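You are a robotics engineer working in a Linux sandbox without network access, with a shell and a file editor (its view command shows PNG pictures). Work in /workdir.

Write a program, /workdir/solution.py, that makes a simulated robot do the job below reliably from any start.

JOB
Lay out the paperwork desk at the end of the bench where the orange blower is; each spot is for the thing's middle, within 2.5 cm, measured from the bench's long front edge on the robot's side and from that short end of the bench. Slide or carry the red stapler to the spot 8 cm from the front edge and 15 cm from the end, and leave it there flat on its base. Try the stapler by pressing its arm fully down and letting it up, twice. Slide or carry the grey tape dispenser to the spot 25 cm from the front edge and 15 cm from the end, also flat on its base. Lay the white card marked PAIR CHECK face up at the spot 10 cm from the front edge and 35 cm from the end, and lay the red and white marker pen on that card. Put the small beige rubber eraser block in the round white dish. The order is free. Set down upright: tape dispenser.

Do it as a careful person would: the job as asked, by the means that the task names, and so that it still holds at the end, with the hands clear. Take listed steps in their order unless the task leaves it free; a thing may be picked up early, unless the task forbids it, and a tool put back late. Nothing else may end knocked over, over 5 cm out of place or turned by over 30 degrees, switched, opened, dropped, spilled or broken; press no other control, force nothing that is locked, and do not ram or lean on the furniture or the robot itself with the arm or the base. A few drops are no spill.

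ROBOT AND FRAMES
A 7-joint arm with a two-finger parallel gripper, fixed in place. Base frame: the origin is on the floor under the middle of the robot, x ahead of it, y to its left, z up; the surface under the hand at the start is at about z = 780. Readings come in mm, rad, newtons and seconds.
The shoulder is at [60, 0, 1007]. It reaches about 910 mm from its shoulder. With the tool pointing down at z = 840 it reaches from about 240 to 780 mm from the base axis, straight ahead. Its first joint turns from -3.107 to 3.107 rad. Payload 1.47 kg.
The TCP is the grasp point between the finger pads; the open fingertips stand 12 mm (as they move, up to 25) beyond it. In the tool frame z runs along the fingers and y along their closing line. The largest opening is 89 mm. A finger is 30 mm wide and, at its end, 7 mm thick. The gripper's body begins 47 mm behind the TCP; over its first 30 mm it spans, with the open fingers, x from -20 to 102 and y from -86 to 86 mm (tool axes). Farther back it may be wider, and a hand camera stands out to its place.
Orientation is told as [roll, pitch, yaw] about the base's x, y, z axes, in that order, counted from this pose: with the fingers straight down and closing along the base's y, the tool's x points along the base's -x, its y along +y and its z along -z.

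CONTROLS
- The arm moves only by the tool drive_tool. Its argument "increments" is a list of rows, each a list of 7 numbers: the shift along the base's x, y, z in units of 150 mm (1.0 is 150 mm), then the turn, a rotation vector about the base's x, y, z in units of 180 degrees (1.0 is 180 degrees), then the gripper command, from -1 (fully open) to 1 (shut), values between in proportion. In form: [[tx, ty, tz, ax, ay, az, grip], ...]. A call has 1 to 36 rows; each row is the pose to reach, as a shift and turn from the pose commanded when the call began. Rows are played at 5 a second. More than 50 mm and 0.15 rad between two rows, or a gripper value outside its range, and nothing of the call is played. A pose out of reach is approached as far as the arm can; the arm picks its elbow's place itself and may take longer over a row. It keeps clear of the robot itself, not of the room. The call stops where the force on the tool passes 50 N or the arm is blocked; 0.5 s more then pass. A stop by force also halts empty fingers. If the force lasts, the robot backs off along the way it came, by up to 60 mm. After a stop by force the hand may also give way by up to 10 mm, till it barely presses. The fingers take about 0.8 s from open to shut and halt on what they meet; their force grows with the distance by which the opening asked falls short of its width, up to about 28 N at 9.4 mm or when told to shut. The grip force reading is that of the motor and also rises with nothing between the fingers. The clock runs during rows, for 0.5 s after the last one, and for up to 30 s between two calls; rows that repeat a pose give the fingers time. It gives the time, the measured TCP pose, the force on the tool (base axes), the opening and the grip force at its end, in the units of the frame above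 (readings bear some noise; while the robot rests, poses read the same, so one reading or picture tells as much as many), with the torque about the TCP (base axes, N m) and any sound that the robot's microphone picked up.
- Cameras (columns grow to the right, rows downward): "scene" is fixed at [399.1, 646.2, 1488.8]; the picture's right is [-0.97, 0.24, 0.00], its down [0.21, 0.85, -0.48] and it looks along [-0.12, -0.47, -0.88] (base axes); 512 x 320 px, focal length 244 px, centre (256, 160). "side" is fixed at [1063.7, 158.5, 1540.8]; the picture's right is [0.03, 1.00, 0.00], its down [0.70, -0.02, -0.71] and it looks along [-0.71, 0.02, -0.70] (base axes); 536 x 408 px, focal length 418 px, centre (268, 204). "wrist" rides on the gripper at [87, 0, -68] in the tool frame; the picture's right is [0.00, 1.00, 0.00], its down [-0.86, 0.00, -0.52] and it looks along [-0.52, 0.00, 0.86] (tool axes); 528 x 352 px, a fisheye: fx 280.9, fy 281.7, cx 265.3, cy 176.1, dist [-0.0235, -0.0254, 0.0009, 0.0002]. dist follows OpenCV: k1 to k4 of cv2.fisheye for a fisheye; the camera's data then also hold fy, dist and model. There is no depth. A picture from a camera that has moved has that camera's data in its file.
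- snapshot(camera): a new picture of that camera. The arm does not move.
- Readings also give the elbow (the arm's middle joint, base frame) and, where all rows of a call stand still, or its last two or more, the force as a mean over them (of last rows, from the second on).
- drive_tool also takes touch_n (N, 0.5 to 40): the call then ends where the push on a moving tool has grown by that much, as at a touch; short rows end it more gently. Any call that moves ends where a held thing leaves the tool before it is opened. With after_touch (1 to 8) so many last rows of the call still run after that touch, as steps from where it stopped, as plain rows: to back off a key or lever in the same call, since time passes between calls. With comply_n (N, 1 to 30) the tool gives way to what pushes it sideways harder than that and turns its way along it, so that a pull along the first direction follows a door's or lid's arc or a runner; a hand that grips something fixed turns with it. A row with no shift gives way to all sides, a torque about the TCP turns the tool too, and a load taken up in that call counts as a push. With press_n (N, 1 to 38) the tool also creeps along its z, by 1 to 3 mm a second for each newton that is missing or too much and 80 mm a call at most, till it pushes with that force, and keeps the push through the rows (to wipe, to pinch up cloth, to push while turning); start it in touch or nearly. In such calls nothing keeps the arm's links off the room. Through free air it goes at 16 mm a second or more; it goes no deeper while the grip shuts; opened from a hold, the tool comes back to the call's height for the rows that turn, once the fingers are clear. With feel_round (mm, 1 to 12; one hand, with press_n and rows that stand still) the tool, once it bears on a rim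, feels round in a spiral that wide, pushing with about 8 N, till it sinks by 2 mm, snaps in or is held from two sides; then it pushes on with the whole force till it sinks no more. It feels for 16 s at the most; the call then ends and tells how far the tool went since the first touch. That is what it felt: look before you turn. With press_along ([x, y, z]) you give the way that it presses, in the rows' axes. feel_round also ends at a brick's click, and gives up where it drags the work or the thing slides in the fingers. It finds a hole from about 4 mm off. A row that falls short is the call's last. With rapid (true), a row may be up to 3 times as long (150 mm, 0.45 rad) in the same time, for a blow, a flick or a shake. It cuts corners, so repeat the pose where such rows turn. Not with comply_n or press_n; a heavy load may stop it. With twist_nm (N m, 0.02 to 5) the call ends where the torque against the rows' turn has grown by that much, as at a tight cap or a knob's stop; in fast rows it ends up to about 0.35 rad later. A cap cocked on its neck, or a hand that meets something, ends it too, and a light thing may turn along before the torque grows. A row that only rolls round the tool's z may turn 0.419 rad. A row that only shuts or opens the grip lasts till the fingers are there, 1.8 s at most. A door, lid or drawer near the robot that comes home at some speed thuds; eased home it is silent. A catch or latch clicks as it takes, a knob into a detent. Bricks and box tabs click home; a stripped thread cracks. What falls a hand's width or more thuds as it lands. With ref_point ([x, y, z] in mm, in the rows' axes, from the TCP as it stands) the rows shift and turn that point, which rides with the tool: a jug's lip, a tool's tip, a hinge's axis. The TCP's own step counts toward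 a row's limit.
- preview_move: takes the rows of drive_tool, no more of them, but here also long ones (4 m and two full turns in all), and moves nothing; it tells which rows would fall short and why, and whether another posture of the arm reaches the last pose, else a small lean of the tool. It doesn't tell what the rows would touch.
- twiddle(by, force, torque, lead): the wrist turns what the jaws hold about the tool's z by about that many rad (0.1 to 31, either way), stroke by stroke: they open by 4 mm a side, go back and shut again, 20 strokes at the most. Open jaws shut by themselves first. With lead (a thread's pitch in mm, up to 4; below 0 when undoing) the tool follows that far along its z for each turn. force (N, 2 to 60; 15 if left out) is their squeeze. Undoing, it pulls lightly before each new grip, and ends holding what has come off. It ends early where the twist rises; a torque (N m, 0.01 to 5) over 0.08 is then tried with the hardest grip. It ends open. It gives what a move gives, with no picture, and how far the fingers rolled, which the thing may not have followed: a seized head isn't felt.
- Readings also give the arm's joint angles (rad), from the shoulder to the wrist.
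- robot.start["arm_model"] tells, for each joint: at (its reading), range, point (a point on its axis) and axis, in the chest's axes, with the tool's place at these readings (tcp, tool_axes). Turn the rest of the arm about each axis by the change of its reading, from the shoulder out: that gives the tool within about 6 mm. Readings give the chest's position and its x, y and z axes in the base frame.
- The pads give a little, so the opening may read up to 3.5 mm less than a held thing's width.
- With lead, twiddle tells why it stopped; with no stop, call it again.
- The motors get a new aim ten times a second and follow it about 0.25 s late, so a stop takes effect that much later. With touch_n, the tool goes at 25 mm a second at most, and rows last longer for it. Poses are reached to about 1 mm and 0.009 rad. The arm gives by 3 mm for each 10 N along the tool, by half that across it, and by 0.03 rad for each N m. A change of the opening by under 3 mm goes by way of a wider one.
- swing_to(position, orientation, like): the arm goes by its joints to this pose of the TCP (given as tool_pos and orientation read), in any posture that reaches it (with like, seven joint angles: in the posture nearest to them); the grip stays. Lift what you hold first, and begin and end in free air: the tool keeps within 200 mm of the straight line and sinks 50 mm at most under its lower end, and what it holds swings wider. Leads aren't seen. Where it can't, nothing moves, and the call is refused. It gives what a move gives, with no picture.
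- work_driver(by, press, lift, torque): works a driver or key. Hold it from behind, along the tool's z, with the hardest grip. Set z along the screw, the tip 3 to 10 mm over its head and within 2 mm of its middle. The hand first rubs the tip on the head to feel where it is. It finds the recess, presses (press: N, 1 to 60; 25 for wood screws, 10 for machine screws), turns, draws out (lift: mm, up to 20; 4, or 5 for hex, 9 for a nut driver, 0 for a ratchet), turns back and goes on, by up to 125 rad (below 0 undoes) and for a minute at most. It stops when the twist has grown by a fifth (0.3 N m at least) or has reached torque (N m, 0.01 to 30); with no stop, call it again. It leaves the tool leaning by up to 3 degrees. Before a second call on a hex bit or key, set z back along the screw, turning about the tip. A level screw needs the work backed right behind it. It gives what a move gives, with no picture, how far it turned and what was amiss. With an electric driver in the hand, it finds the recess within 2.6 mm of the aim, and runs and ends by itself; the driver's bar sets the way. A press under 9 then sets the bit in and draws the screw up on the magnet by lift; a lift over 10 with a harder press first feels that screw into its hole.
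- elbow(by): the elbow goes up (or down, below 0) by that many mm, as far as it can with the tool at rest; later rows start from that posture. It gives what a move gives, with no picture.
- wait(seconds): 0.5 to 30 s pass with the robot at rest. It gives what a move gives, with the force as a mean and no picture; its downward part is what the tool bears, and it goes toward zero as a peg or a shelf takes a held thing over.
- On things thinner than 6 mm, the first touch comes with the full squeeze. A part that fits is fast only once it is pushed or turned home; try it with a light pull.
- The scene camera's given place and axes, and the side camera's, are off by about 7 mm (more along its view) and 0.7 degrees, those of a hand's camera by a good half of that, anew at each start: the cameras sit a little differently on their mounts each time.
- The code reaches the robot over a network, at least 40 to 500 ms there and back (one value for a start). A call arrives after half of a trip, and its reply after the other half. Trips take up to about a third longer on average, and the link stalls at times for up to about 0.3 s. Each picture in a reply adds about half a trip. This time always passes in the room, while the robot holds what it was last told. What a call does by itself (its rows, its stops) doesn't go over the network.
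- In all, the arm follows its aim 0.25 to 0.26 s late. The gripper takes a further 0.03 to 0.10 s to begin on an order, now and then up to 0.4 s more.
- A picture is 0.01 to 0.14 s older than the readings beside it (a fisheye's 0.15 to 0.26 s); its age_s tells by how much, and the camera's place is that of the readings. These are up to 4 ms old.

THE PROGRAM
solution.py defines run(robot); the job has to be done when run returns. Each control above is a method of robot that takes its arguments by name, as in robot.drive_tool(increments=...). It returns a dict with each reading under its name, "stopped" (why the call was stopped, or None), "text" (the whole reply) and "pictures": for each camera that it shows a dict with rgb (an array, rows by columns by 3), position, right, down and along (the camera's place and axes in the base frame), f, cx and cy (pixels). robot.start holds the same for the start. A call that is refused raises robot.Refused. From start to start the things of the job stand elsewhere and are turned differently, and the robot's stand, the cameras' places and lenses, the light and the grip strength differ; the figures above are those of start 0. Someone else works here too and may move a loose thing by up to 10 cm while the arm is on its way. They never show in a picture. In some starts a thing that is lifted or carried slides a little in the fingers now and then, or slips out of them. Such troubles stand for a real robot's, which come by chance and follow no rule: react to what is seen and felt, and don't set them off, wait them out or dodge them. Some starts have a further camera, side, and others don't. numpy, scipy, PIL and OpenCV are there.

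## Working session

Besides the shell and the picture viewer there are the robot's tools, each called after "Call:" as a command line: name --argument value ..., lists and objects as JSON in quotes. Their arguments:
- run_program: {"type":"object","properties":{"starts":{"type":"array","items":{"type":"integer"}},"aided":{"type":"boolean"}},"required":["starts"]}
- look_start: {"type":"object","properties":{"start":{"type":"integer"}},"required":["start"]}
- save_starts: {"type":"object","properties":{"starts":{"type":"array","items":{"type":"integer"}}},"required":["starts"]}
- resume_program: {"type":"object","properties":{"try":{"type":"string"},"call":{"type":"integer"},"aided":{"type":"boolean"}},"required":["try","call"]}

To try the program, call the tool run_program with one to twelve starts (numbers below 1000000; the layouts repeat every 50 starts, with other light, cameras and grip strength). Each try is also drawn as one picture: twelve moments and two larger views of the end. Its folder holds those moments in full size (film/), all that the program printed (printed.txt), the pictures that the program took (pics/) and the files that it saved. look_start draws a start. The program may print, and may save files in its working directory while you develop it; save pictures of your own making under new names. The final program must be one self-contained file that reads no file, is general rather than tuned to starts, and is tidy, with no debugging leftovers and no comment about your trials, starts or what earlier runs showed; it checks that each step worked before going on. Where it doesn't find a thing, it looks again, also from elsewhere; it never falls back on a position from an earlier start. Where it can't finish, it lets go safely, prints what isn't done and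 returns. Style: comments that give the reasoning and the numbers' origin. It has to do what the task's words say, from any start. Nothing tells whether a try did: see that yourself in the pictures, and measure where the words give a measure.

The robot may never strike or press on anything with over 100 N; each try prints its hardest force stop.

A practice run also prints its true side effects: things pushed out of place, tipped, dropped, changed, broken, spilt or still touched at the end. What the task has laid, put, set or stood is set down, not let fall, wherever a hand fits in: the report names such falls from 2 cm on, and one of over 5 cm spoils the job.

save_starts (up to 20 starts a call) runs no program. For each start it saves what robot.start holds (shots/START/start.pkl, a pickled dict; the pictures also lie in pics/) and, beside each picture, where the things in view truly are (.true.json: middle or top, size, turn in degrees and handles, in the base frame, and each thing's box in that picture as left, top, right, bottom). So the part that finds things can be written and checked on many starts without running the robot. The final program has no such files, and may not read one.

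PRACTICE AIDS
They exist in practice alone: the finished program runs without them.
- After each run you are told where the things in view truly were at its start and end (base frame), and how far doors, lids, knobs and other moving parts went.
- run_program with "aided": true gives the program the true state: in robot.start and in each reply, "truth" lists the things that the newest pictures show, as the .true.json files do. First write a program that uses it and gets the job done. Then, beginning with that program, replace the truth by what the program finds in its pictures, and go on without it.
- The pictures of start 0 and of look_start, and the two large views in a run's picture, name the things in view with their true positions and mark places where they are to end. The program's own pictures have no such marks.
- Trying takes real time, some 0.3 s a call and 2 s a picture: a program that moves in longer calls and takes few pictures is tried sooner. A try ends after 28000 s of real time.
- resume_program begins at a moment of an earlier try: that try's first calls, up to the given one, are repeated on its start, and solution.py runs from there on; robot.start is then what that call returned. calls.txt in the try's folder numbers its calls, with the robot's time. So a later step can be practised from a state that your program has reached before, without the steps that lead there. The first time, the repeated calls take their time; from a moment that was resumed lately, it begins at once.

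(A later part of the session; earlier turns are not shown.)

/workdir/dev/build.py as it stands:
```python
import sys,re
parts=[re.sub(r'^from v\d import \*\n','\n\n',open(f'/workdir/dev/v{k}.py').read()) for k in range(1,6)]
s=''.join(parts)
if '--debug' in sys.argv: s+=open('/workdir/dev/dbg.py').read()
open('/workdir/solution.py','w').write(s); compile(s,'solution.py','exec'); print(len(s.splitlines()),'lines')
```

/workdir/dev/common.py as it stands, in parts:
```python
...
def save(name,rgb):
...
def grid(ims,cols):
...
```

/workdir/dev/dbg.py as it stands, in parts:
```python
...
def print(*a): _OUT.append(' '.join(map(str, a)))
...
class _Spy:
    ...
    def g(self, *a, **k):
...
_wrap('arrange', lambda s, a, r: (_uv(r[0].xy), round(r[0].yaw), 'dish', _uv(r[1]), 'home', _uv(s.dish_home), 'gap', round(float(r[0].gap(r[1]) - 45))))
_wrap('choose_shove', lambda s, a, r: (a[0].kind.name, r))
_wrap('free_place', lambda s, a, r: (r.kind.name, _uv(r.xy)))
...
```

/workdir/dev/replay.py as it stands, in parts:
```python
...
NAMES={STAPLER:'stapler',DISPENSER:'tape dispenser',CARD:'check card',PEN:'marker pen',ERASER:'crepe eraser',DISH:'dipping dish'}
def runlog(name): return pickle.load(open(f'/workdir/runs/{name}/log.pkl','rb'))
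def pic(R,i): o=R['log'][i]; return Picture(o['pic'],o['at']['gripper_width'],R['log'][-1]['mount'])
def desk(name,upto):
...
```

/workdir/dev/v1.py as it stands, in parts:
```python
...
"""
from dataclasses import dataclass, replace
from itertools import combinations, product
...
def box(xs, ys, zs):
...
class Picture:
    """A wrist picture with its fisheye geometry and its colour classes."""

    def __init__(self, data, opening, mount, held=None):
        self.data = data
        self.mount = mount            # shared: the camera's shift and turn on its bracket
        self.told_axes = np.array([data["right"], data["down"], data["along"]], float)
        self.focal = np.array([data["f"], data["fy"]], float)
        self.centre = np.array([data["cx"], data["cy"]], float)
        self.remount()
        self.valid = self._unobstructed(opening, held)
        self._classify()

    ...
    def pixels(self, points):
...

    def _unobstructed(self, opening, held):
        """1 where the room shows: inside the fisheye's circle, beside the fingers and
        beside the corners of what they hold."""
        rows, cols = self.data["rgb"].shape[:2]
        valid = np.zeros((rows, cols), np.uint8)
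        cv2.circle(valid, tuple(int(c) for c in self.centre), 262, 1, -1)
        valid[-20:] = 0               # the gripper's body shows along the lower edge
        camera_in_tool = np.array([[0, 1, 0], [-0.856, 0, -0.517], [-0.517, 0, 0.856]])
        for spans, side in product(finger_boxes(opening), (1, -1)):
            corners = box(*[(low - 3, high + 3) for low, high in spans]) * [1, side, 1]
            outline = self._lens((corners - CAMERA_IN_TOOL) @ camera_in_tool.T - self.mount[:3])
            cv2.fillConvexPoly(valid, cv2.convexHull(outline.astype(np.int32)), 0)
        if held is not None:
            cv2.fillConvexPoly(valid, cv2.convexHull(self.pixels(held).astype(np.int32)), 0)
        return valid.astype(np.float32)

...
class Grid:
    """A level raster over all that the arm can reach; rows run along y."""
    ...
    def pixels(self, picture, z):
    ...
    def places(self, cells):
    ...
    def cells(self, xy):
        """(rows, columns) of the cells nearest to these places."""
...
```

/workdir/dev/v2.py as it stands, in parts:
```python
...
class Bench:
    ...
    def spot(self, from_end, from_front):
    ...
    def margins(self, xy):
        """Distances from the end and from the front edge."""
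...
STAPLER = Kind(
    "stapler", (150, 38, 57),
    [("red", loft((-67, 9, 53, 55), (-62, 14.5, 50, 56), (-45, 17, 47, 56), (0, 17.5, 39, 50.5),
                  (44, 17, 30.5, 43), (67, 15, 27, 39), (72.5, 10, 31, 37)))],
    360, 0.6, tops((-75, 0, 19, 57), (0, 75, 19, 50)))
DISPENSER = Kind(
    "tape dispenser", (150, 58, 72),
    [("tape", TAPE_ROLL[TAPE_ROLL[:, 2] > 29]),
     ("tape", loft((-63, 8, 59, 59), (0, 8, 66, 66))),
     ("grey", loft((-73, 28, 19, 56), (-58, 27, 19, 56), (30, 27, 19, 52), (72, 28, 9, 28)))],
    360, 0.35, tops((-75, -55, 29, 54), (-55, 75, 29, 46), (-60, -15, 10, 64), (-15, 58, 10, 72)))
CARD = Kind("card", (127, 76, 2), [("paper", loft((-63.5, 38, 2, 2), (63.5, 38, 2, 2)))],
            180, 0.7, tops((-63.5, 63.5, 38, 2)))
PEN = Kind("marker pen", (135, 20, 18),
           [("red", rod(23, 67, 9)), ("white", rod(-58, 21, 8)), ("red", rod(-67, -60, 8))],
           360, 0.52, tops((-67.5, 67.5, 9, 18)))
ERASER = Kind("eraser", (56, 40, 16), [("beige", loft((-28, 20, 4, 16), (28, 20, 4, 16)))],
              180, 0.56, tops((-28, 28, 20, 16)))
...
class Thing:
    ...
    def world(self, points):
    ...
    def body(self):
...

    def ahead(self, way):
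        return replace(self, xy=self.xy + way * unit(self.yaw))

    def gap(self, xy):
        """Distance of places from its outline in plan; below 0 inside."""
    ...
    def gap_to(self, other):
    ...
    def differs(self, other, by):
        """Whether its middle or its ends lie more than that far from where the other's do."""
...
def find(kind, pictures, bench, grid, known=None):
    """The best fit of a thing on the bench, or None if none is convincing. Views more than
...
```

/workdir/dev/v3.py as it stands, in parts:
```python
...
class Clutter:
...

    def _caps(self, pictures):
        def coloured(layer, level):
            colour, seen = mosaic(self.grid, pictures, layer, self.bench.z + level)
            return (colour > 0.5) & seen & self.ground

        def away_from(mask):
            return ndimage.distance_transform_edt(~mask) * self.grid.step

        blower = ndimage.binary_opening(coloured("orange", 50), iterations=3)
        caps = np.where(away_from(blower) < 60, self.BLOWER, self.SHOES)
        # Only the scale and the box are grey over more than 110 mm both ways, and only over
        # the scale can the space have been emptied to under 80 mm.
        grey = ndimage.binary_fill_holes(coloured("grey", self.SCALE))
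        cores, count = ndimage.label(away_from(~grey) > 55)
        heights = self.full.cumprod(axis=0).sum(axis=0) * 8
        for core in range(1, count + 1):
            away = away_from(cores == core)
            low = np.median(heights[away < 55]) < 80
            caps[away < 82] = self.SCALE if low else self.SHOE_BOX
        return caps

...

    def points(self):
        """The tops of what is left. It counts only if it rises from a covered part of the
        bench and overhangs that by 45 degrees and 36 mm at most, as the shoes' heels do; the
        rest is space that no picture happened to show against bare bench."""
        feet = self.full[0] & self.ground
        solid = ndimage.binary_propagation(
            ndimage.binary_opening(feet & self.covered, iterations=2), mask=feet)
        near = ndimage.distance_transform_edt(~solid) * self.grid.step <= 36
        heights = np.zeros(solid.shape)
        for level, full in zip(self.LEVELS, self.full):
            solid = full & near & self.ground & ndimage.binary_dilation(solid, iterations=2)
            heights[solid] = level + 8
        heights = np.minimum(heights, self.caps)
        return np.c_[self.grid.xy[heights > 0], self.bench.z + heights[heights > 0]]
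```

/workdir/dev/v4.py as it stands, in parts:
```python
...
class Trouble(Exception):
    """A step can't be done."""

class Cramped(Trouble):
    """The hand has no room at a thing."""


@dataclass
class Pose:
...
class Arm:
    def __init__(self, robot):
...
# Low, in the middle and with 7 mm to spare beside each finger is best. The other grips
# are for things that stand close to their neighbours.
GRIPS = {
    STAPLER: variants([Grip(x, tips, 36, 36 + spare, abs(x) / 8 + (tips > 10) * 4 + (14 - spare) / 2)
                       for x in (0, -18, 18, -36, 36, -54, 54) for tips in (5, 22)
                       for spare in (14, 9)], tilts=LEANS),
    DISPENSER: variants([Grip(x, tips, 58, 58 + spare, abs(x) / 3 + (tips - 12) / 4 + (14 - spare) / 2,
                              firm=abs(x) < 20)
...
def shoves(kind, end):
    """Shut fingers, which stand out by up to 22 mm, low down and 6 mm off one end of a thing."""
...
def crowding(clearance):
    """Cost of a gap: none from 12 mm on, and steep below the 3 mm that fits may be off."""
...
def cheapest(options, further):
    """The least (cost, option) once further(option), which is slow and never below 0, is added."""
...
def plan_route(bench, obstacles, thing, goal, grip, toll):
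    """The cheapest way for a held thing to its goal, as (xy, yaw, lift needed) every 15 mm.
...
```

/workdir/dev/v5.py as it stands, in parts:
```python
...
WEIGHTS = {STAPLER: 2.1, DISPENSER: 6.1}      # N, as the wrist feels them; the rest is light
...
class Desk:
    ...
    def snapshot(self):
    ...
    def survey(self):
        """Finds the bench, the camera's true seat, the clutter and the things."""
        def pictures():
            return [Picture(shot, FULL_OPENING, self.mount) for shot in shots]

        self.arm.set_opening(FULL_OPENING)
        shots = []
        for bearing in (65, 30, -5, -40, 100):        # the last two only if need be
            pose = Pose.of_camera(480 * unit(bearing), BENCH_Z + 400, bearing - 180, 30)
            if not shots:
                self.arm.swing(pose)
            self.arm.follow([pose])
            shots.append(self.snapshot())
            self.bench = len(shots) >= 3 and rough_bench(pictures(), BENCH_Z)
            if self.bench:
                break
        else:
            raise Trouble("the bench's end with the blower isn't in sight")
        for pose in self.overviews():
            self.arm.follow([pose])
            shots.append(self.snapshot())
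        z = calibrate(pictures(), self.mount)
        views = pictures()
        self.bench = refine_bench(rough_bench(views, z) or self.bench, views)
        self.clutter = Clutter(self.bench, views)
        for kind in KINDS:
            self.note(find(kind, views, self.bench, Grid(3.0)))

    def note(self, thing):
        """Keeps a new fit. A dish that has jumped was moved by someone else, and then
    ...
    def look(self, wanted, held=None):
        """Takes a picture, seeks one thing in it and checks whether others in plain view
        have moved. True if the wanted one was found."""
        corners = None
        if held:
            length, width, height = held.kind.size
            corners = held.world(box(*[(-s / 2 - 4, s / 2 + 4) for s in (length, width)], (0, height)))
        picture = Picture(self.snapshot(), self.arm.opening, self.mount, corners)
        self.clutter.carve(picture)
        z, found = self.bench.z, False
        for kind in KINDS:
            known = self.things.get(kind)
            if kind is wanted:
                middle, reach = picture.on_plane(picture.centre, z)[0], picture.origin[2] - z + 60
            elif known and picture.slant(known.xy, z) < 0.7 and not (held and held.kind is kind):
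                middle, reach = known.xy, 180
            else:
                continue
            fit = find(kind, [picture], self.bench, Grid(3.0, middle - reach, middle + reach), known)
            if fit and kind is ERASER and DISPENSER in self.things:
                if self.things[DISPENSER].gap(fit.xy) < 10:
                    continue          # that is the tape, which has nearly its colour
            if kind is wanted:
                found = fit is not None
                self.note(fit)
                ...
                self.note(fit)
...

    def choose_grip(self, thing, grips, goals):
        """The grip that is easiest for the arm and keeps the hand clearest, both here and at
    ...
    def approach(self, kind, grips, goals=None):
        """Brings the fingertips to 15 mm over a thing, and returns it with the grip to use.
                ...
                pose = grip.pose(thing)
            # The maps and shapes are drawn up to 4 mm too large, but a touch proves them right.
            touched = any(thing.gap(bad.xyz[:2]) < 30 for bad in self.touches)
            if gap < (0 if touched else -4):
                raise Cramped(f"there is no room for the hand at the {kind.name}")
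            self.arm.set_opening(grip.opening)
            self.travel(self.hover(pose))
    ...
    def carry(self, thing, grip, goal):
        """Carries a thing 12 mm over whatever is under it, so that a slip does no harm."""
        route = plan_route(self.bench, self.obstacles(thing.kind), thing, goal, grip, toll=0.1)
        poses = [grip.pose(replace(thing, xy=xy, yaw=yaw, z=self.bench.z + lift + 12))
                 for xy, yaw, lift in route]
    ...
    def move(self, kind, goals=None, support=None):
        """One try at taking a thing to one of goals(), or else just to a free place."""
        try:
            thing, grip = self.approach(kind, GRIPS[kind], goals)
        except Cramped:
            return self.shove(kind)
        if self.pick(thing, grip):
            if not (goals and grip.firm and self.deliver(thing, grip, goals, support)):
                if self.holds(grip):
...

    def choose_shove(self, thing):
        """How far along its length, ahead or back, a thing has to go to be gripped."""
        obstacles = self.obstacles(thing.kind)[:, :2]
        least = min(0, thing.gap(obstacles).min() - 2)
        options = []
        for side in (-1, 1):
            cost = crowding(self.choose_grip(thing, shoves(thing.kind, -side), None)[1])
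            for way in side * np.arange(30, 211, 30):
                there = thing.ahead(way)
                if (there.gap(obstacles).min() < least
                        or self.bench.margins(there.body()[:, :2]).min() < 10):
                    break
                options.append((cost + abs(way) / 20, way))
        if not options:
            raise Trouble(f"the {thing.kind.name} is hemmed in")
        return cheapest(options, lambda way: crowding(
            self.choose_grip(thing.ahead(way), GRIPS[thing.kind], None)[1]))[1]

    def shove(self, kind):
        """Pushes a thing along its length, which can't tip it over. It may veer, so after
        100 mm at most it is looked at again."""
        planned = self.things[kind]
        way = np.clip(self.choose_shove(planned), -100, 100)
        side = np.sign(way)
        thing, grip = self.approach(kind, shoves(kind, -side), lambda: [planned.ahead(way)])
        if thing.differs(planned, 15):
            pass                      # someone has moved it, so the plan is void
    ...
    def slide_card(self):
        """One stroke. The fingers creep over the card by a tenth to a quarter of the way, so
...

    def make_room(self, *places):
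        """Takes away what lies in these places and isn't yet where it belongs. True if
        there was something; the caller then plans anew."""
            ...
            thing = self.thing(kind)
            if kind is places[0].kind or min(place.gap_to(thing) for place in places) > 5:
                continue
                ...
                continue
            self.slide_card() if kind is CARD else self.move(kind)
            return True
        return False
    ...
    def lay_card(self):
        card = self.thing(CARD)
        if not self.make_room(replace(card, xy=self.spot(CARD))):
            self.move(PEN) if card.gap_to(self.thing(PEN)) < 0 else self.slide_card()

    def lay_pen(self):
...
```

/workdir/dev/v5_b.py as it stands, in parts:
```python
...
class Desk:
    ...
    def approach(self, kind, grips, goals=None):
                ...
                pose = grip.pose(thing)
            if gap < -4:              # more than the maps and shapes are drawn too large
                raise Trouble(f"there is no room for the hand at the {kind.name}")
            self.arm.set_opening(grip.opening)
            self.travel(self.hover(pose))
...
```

View /workdir/view/a.png

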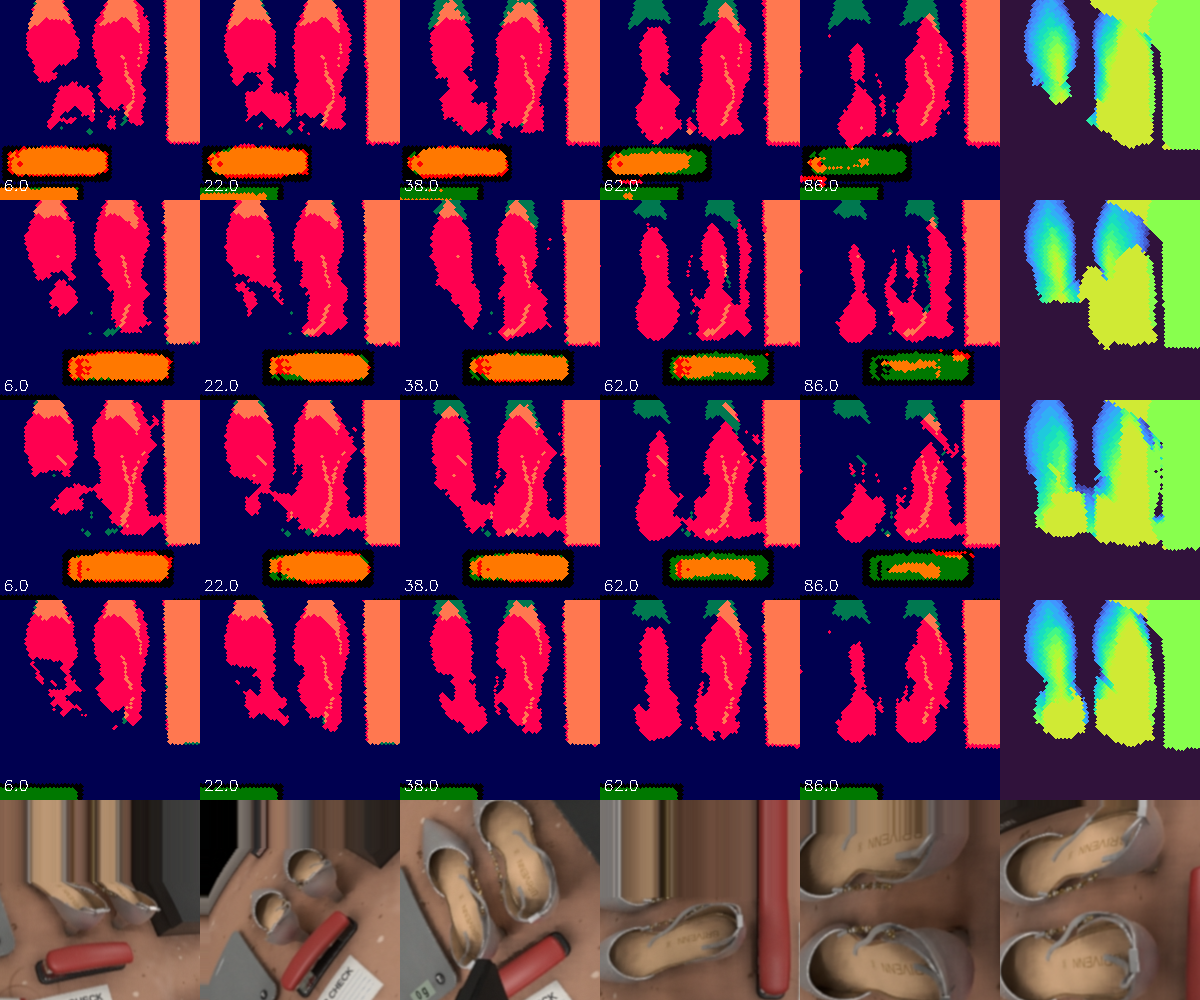

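```bash
cd /workdir/dev; cp v3.py v3_b.py; python - <<'E'
s=open('v3.py').read()
a=s.index('    def points(self)')
s=s[:a]+'''    def points(self):
        """The tops of what is left. It counts only if it rises from a covered part of the
        bench and overhangs that by 20 mm at most; the rest is space that no picture happened
        to show against bare bench. A shoe's heel, on a stem too thin to show, stands out
        from its sole by up to 120 mm."""
        feet = self.full[0] & self.ground
        solid = ndimage.binary_propagation(
            ndimage.binary_opening(feet & self.covered, iterations=2), mask=feet)
        soles = ndimage.binary_opening(solid & (self.caps == self.SHOES), iterations=5)
        near = self.ground & ((self.away_from(solid) < 20) | (self.away_from(soles) < 120))
        heights = np.zeros(solid.shape)
        for level, full in zip(self.LEVELS, self.full):
            left = full & near & (level < self.caps)
            solid = left & ndimage.binary_dilation(solid, iterations=5, mask=left)
            heights[solid] = level + 8
        heights = np.minimum(heights, self.caps)
        return np.c_[self.grid.xy[heights > 0], self.bench.z + heights[heights > 0]]
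'''
s=s.replace('''        def away_from(mask):
            return ndimage.distance_transform_edt(~mask) * self.grid.step

''','')
s=s.replace("np.where(away_from(","np.where(self.away_from(").replace("label(away_from(","label(self.away_from(").replace("away = away_from(","away = self.away_from(")
s=s.replace('''    def _caps(self, pictures):''','''    def away_from(self, mask):
        if not mask.any():
            return np.full(mask.shape, np.inf)
        return ndimage.distance_transform_edt(~mask) * self.grid.step

    def _caps(self, pictures):''')
open('v3.py','w').write(s)
E
cat > t14.py <<'E'
from replay import *
import sys
def hmap(d,name):
    B=d.bench; u,v=np.meshgrid(np.arange(0,900,3.0),np.arange(520,40,-3.0))
    xy=B.corner+u[...,None]*B.along+v[...,None]*B.inward; c=d.clutter
    H=(c.grid.heights(c.points())-B.z).clip(0,190)[c.grid.cells(xy)]
    im=np.ascontiguousarray(cv2.applyColorMap((H*1.3).astype(np.uint8),cv2.COLORMAP_TURBO)[...,::-1])
    for t in d.things.values(): im[np.abs(t.gap(xy))<2]=255
    im[int((520-287)/3),::3]=200
    cv2.putText(im,name,(3,155),0,.4,(255,255,255)); return im
upto=int(sys.argv[1])
save('a.png',grid([hmap(desk(n.split('/')[-1],min(upto,len(runlog(n.split('/')[-1])['log'])-2)),n[-12:]) for a in sys.argv[2:] for n in sorted(glob.glob('/workdir/runs/'+a))],4))
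E
python t14.py 6 '01[3456]*'; cp ../view/a.png ../view/b.png; python t14.py 25 '01[3456]*'
```

```text
(no output)
```

View /workdir/view/b.png

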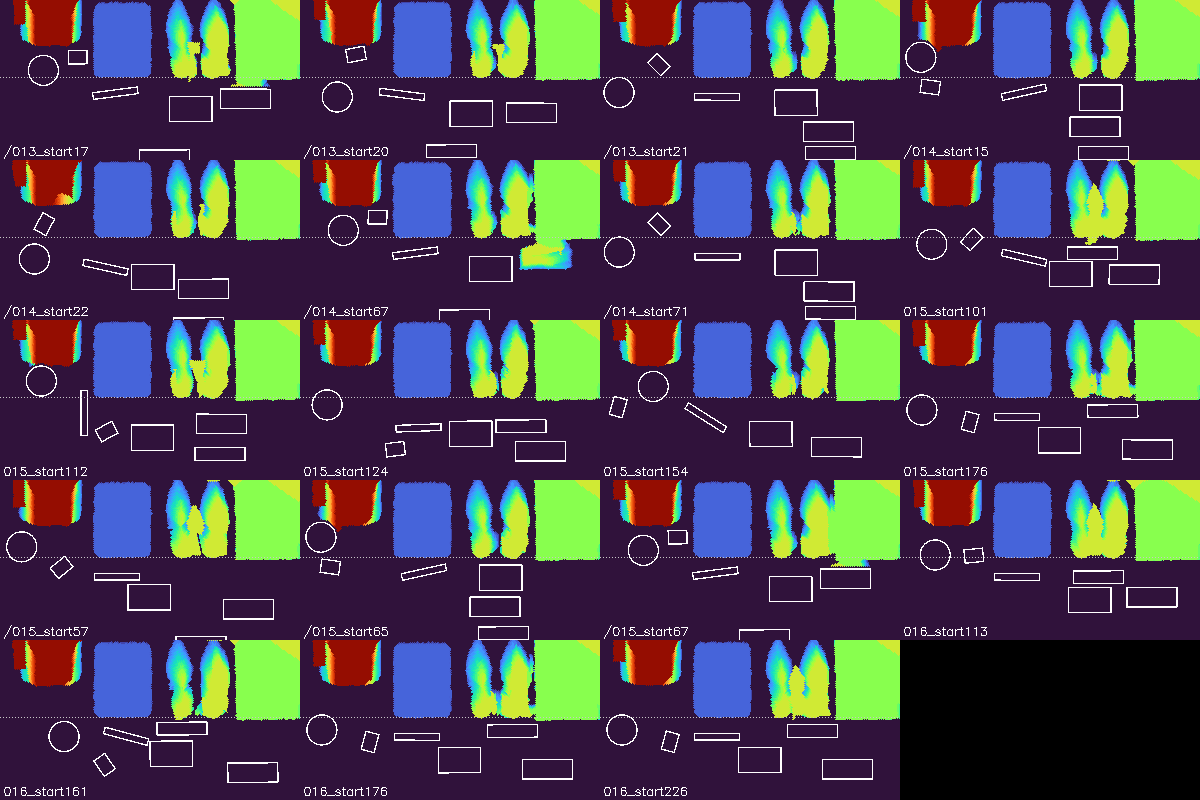

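View /workdir/view/a.png

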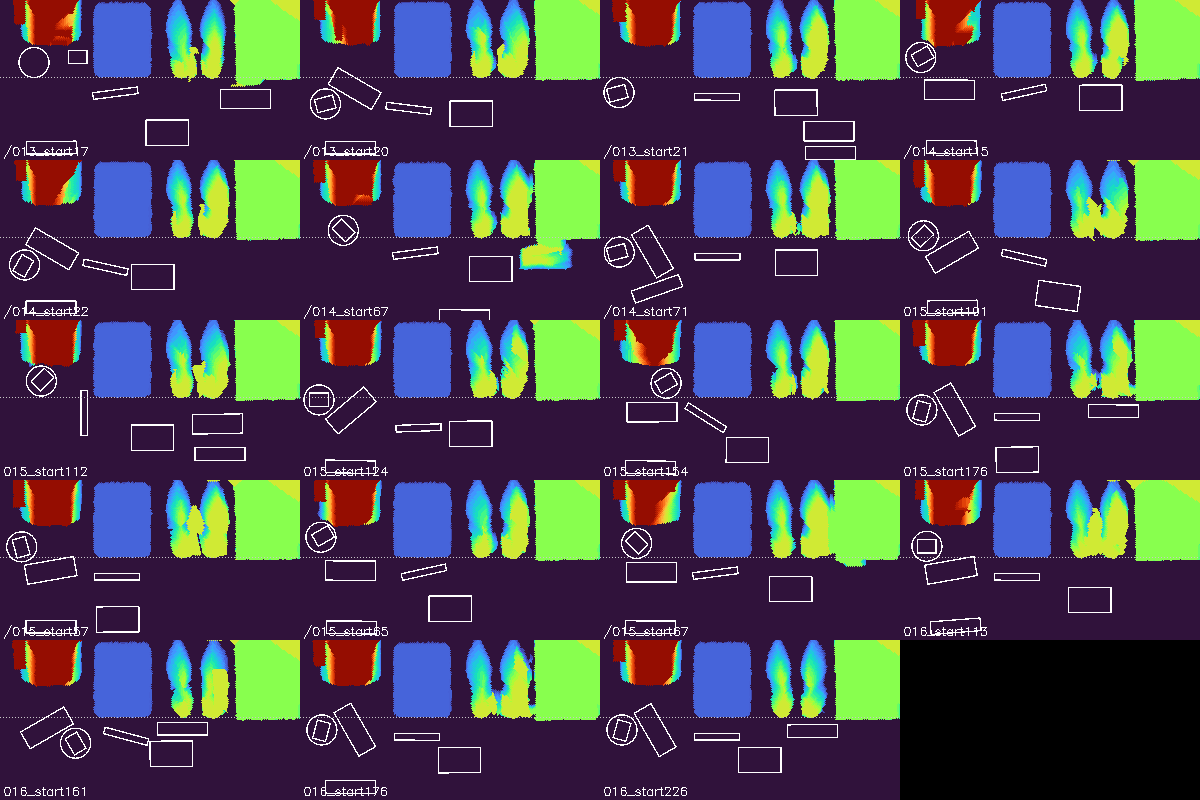

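```bash
cd /workdir/dev; grep -h -A8 "approach ('stapler', 'x=-[13]" ../runs/01[2-6]*/dbg.txt | grep "approach\|h4[0-9]\.\|h5[0-9]\." | cut -c1-130 | head -20
python - <<'E'
s=open('v1.py').read()
s=s.replace("def __init__(self, data, opening, mount, held=None):","def __init__(self, data, opening, mount):")
s=s.replace("self._unobstructed(opening, held)","self._unobstructed(opening)")
s=s.replace('''    def _unobstructed(self, opening, held):
        """1 where the room shows: inside the fisheye's circle, beside the fingers and
        beside the corners of what they hold."""''','''    def without(self, things):
        """The same picture with all that these things may hide counted as unseen."""
        masked = copy(self)
        masked.valid = self.valid.copy()
        for thing in things:
            hull = cv2.convexHull(self.pixels(thing.bounds()).astype(np.int32))
            cv2.fillConvexPoly(masked.valid, hull, 0)
        masked.layers = {name: layer * masked.valid for name, layer in self.layers.items()}
        return masked

    def _unobstructed(self, opening):
        """1 where the room shows: inside the fisheye's circle and beside the fingers."""''')
s=s.replace('''        if held is not None:
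            cv2.fillConvexPoly(valid, cv2.convexHull(self.pixels(held).astype(np.int32)), 0)
''','')
s=s.replace("from dataclasses import","from copy import copy\nfrom dataclasses import")
open('v1.py','w').write(s)

s=open('v2.py').read()
s=s.replace('''    def ahead(self, way):''','''    def bounds(self):
        """Corners of a box round it, with 4 mm to spare."""
        length, width, height = self.kind.size
        return self.world(box(np.linspace(-1, 1, 5) * (length / 2 + 4),
                              (-width / 2 - 4, width / 2 + 4), (0, height)))

    def ahead(self, way):''')
open('v2.py','w').write(s)

s=open('v4.py').read()
s=s.replace('''

class Cramped(Trouble):
    """The hand has no room at a thing."""
''','')
s=s.replace("for x in (0, -18, 18, -36, 36, -54, 54) for tips in (5, 22)","for x in (0, -18, 18, 36, 54) for tips in (5, 22)")
s=s.replace("""# are for things that stand close to their neighbours.
""","""# are for things that stand close to their neighbours. The stapler's weight is at its rear,
# which would droop and drag if it were held by the nose.
""")
open('v4.py','w').write(s)

s=open('v5.py').read()
s=s.replace("""            # The maps and shapes are drawn up to 4 mm too large, but a touch proves them right.
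            touched = any(thing.gap(bad.xyz[:2]) < 30 for bad in self.touches)
            if gap < (0 if touched else -4):
                raise Cramped(f"there is no room for the hand at the {kind.name}")
""","""            if gap < -4:              # more than the maps and shapes are drawn too large
                raise Trouble(f"there is no room for the hand at the {kind.name}")
""")
s=s.replace("""        try:
            thing, grip = self.approach(kind, GRIPS[kind], goals)
        except Cramped:
            return self.shove(kind)
""","""        way = self.choose_shove(self.thing(kind))
        if way:
            return self.shove(kind, way)
        thing, grip = self.approach(kind, GRIPS[kind], goals)
""")
a=s.index('    def choose_shove(self'); b=s.index('        if thing.differs(planned, 15):')
s=s[:a]+'''    def choose_shove(self, thing):
        """How far a thing has to go along its length before it can be gripped; mostly 0.
        A shove is worth it where the hand has under 2 mm to spare or has touched something."""
        obstacles = self.obstacles(thing.kind)[:, :2]
        least = min(0, thing.gap(obstacles).min() - 2)
        options = [(15 * sum(thing.gap(bad.xyz[:2]) < 10 for bad in self.touches), 0)]
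        for side in (-1, 1):
            cost = crowding(2) + crowding(self.choose_grip(thing, shoves(thing.kind, -side))[1])
            for way in side * np.arange(30, 211, 30):
                there = thing.ahead(way)
                if (there.gap(obstacles).min() < least
                        or self.bench.margins(there.body()[:, :2]).min() < 10):
                    break
                options.append((cost + abs(way) / 20, way))
        return cheapest(options, lambda way: crowding(
            self.choose_grip(thing.ahead(way), GRIPS[thing.kind])[1]))[1]

    def shove(self, kind, way):
        """Pushes a thing along its length, which can't tip it over. It may veer, so after
        100 mm at most it is looked at again."""
        planned, side, way = self.things[kind], np.sign(way), np.clip(way, -100, 100)
        thing, grip = self.approach(kind, shoves(kind, -side), lambda: [planned.ahead(way)])
'''+s[b:]
s=s.replace("def choose_grip(self, thing, grips, goals):","def choose_grip(self, thing, grips, goals=None):")
s=s.replace('''        route = plan_route(self.bench, self.obstacles(thing.kind), thing, goal, grip, toll=0.1)
''','''        obstacles = self.obstacles(thing.kind)
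        if thing.kind in WEIGHTS and CARD in self.things:
            # A heavy thing that sags in the fingers would sweep the card along.
            obstacles = np.vstack([obstacles, self.things[CARD].body() + [0, 0, 8]])
        route = plan_route(self.bench, obstacles, thing, goal, grip, toll=0.1)
''')
s=s.replace('''        corners = None
        if held:
            length, width, height = held.kind.size
            corners = held.world(box(*[(-s / 2 - 4, s / 2 + 4) for s in (length, width)], (0, height)))
        picture = Picture(self.snapshot(), self.arm.opening, self.mount, corners)
''','''        picture = Picture(self.snapshot(), self.arm.opening, self.mount).without([held] if held else [])
''')
s=s.replace('''            fit = find(kind, [picture], self.bench, Grid(3.0, middle - reach, middle + reach), known)
            if fit and kind is ERASER and DISPENSER in self.things:
                if self.things[DISPENSER].gap(fit.xy) < 10:
                    continue          # that is the tape, which has nearly its colour
''','''            fit = self.seek(kind, [picture], Grid(3.0, middle - reach, middle + reach))
''')
s=s.replace('''            self.note(find(kind, views, self.bench, Grid(3.0)))
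''','''            self.note(self.seek(kind, views, Grid(3.0)))

    def seek(self, kind, pictures, grid):
        """The card may be partly under or behind the tall things, and the tape in the
        dispenser has nearly the eraser's colour."""
        tall = [self.things[other] for other in (STAPLER, DISPENSER) if other in self.things]
        if kind is CARD:
            pictures = [picture.without(tall) for picture in pictures]
        fit = find(kind, pictures, self.bench, grid, self.things.get(kind))
        if fit and kind is ERASER and any(thing.gap(fit.xy) < 10 for thing in tall):
            return None
        return fit
''')
s=s.replace('''        if not self.make_room(replace(card, xy=self.spot(CARD))):
            self.move(PEN) if card.gap_to(self.thing(PEN)) < 0 else self.slide_card()
''','''        on_top = [kind for kind in (PEN, STAPLER, DISPENSER) if card.gap_to(self.thing(kind)) < -3]
        if on_top:
            self.move(on_top[0])
        elif not self.make_room(replace(card, xy=self.spot(CARD))):
            self.slide_card()
''')
s=s.replace('''    def make_room(self, *places):
        """Takes away what lies in these places and isn't yet where it belongs. True if''','''    def make_room(self, place):
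        """Takes away what lies in this place and isn't yet where it belongs. True if''')
s=s.replace("if kind is places[0].kind or min(place.gap_to(thing) for place in places) > 5:","if kind is place.kind or place.gap_to(thing) > 5:")
s=s.replace('''            self.slide_card() if kind is CARD else self.move(kind)
''','''            if kind is CARD:
                self.slide_card()
            else:
                self.move(kind)
''')
open('v5.py','w').write(s)
s=open('dbg.py').read()
s=s.replace("(a[0].kind.name, r))","(a[0].kind.name, int(r)))")
open('dbg.py','w').write(s)
E
cat > t20.py <<'E'
from replay import *
import sys,time
# shove decisions at all logged layouts
for n in sorted(glob.glob('/workdir/runs/01[3456]*')):
    n=n.split('/')[-1]; d=desk(n,6); out=[]
    for k in (ERASER,DISPENSER,STAPLER,PEN):
        if k not in d.things: continue
        t=d.things[k]; t0=time.time(); w=d.choose_shove(t); g,gap=d.choose_grip(t,GRIPS[k])
        out.append(f'{k.name[:4]} {w:4d} gap{gap:5.1f}{" " if g.firm else "*"}{time.time()-t0:.0f}s')
        if k is not PEN: del d.things[k]
    print(n.ljust(13),' | '.join(out))
R=runlog('016_start113'); d=desk('016_start113',30)
for i in range(23,42):
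    p=pic(R,i); del_=d.things.pop(CARD,None); f=d.seek(CARD,[p],Grid(3.0)); print(i,f and (d.bench.margins(f.xy).round(),round(f.yaw),round(f.score,2)),end='; ')
E
python t20.py
```

```text
   approach ('stapler', 'x=-36 tips=5 width=36 opening=45 cost=7 turn=-540 tilt=0 y=0 firm=1', 'clear', -1.1)
      #116 t296 drive r36 uv[279, 74] h41.2 rpy[0, 0, 135] w36.4 F[-0.02, -0.05, -2.2] j3 0.7   
      #117 t300 drive r17 uv[113, 82] h41.6 rpy[0, 0, 135] w36.4 F[0.26, 0.53, -2.31] j3 1.0   
      #118 t302 drive r3 uv[115, 80] h42.1 rpy[0, 0, 135] w36.4 F[0.15, -0.23, -2.48] j3 1.0   
   approach ('stapler', 'x=-18 tips=5 width=36 opening=50 cost=2 turn=-360 tilt=0 y=0 firm=1', 'clear', 9.6)
      #188 t426 drive r13 uv[133, 80] h41.0 rpy[0, 0, -45] w36.5 F[0.1, -0.09, -2.21] j3 0.9   
      #189 t427 drive r3 uv[131, 80] h41.1 rpy[0, 0, -45] w36.5 F[-0.09, -0.02, -2.4] j3 0.9   
   approach ('stapler', 'x=-18 tips=5 width=36 opening=50 cost=2 turn=-540 tilt=0 y=0 firm=1', 'clear', 9.9)
   approach ('stapler', 'x=-36 tips=5 width=36 opening=50 cost=4 turn=-540 tilt=0 y=0 firm=1', 'clear', 16.2)
      #98 t211 drive r25 uv[510, 256] h51.6 rpy[0, 0, 135] w49.7 F[0.4, -1.1, 0.1] j3 0.4 {'touch_n': 2.5} TOUCH 
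   approach ('stapler', 'x=-18 tips=22 width=36 opening=50 cost=6 turn=-540 tilt=0 y=0 firm=1', 'clear', 10.2)
   approach ('stapler', 'x=-36 tips=5 width=36 opening=50 cost=9 turn=-540 tilt=34 y=0 firm=1', 'clear', 9.3)
   approach ('stapler', 'x=-36 tips=22 width=36 opening=45 cost=14 turn=-540 tilt=24 y=0 firm=1', 'clear', 4.0)
013_start17   eras    0 gap  9.5*1s | tape    0 gap  5.2 1s | stap    0 gap 99.0 0s | mark    0 gap 14.0 0s
013_start20   eras    0 gap  3.7*1s | tape    0 gap 18.4 0s | stap    0 gap 80.2 0s | mark    0 gap 20.2 0s
013_start21   eras    0 gap 11.6*0s | tape    0 gap 14.0 1s | stap    0 gap 99.0 0s | mark    0 gap 22.1 0s
014_start15   eras    0 gap 18.6*0s | tape    0 gap  8.3 0s | stap    0 gap 99.0 0s | mark    0 gap 10.6 0s
014_start22   eras    0 gap  7.5*1s | tape    0 gap 15.3 0s | stap    0 gap 99.0 0s | mark    0 gap 37.1 0s
014_start67   eras    0 gap  5.7*1s | stap    0 gap 99.0 0s | mark    0 gap 14.0 0s
014_start71   eras    0 gap 11.2*0s | tape    0 gap 13.8 1s | stap    0 gap 99.0 0s | mark    0 gap 22.1 0s
015_start101  eras    0 gap 25.1 0s | tape    0 gap 21.0 0s | stap  -60 gap-11.7 4s | mark    0 gap 22.1 0s
015_start112  eras    0 gap 19.2 0s | tape    0 gap 15.3 1s | stap    0 gap 87.9 0s | mark    0 gap 33.0 0s
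015_start124  eras    0 gap  8.4 0s | tape    0 gap  6.3 0s | stap    0 gap 10.2 0s | mark    0 gap 37.1 0s
015_start154  eras    0 gap 27.0 0s | tape    0 gap 19.7 0s | stap    0 gap 99.0 0s | mark    0 gap 20.0 0s
015_start176  eras    0 gap 24.2 0s | tape    0 gap 22.3 0s | stap -120 gap-13.5 4s | mark    0 gap 22.1 0s
015_start57   eras    0 gap 16.3 0s | tape    0 gap 44.2 0s | stap    0 gap 99.0 0s | mark    0 gap 22.1 0s
015_start65   eras    0 gap 18.7*0s | tape    0 gap  8.3 0s | stap    0 gap 99.0 0s | mark    0 gap 10.5 0s
015_start67   eras    0 gap  4.3*1s | tape    0 gap  5.4 1s | stap    0 gap 99.0 0s | mark    0 gap 14.0 0s
016_start113  eras    0 gap 16.1 0s | tape    0 gap 28.9 0s | stap  -90 gap -3.7 3s | mark    0 gap 22.1 0s
016_start161  eras    0 gap 31.0 0s | tape    0 gap 75.0 0s | stap  -60 gap -3.4 2s | mark    0 gap 20.3 0s
016_start176  eras    0 gap 24.2 0s | tape    0 gap 22.3 0s | stap -120 gap-13.6 4s | mark    0 gap 22.1 0s
016_start226  eras    0 gap 24.0 0s | tape    0 gap 22.3 0s | stap -120 gap-14.6 4s | mark    0 gap 22.1 0s
23 (array([164.,  32.]), 139, np.float64(1.0)); 24 None; 25 None; 26 None; 27 None; 28 None; 29 None; 30 (array([163.,  33.]), 139, np.float64(1.0)); 31 None; 32 None; 33 None; 34 None; 35 None; 36 None; 37 None; 38 (array([162.,  33.]), 139, np.float64(0.96)); 39 (array([163.,  33.]), 139, np.float64(0.86)); 40 None; 41 (array([163.,  36.]), 138, np.float64(0.88)); 
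```

```bash
cd /workdir/dev; python build.py --debug; sed -n 82,88p ../runs/016_start113/calls.txt | cut -c1-150
```

```text
1684 lines
82 189.1 s drive_tool
83 191.3 s drive_tool
84 193.0 s drive_tool
85 193.1 s snapshot
86 200.6 s drive_tool
87 200.7 s snapshot
88 203.1 s drive_tool
```

Call:
resume_program --try "016_start113" --call 85 --aided true

```text
start 113: the program ran to its end; ended at 501 s after 163 calls; force stops 0; side effects: none; picture: runs/017_start113/film.png
truly, at the start (base frame, mm): stapler middle [582.0, 168.0, 796.0], turned -45.0 degrees; bench end top [290.0, 375.0, 780.0], turned -45.0 degrees; stapler arm middle [583.0, 167.0, 821.0], turned to -0.0 degrees (shut 0.0, open 9.0); tape dispenser middle [654.0, 11.0, 816.0], turned -45.0 degrees; check card middle [515.0, 138.0, 781.0], turned -45.0 degrees; marker pen middle [410.0, 340.0, 789.0], turned -45.0 degrees; crepe eraser middle [363.0, 478.0, 788.0], turned 141.0 degrees; dip dish top [283.0, 562.0, 788.0], turned -148.0 degrees; short end of the ankle strap middle [594.0, 270.0, 866.0]; short end of the ankle strap middle [657.0, 209.0, 866.0]; ankle strap middle [643.0, 273.0, 843.0]; parcel scale tare button middle [519.0, 350.0, 799.0], slid to -0.0 (shut 0.0, open 2.0); silver left shoe ankle chain middle [663.0, 283.0, 827.0], turned to 0.0 degrees (shut -70.0, open 70.0); ankle strap middle [705.0, 206.0, 841.0]
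truly, at the end (base frame, mm): stapler middle [162.0, 375.0, 796.0], turned -45.0 degrees; bench end top [290.0, 375.0, 780.0], turned -45.0 degrees; stapler arm middle [163.0, 374.0, 821.0], turned to -0.0 degrees (shut 0.0, open 9.0); tape dispenser middle [283.0, 497.0, 816.0], turned -35.0 degrees; check card middle [319.0, 250.0, 781.0], turned -41.0 degrees; marker pen middle [318.0, 250.0, 791.0], turned -41.0 degrees; crepe eraser middle [283.0, 598.0, 796.0], turned 135.0 degrees; dip dish top [283.0, 597.0, 788.0], turned -148.0 degrees; dipping dish middle [283.0, 597.0, 803.0], turned -148.0 degrees; heat dial middle [391.0, 653.0, 840.0], turned to -45.0 degrees (shut -45.0, open 45.0); blower switch middle [445.0, 601.0, 836.0], turned to -12.0 degrees (shut -12.0, open 12.0); blower head middle [479.0, 691.0, 945.0], turned to -0.0 degrees (shut -30.0, open 25.0); hot-air blower middle [456.0, 668.0, 872.0], turned -45.0 degrees; parcel scale middle [541.0, 449.0, 789.0], turned -45.0 degrees; parcel scale tare button middle [519.0, 350.0, 799.0], slid to -0.0 (shut 0.0, open 2.0); hot-air blower cord middle [650.0, 668.0, 790.0]
truly, parts that move: stapler arm turns from 0 (shut) to 9 (open) degrees: -0 at the start, -0 to 9 on the way, -0 at the end; parcel scale tare button slides from 0 (shut) to 2 (open) mm: -0 at the start, -0 to -0 on the way, -0 at the end; silver left shoe ankle chain turns from -70 (shut) to 70 (open) degrees: 0 at the start, 0 to 0 on the way, 0 at the end; heat dial turns from -45 (shut) to 45 (open) degrees: -45 at the start, -45 to -45 on the way, -45 at the end; blower switch turns from -12 (shut) to 12 (open) degrees: -12 at the start, -12 to -12 on the way, -12 at the end; blower head turns from -30 (shut) to 25 (open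) degrees: -0 at the start, -0 to -0 on the way, -0 at the end; silver right shoe ankle chain turns from -70 (shut) to 70 (open) degrees: 0 at the start, 0 to 0 on the way, 0 at the end
stapl NF[8]stap NF[10]stap card card NF[16]card NF[18]card card card pen stapl <the desk is laid out> | STOPs 0
off: [1, 2, 2] pen 1 eraser 1 dish 0
cpu 24 pictures 45
```

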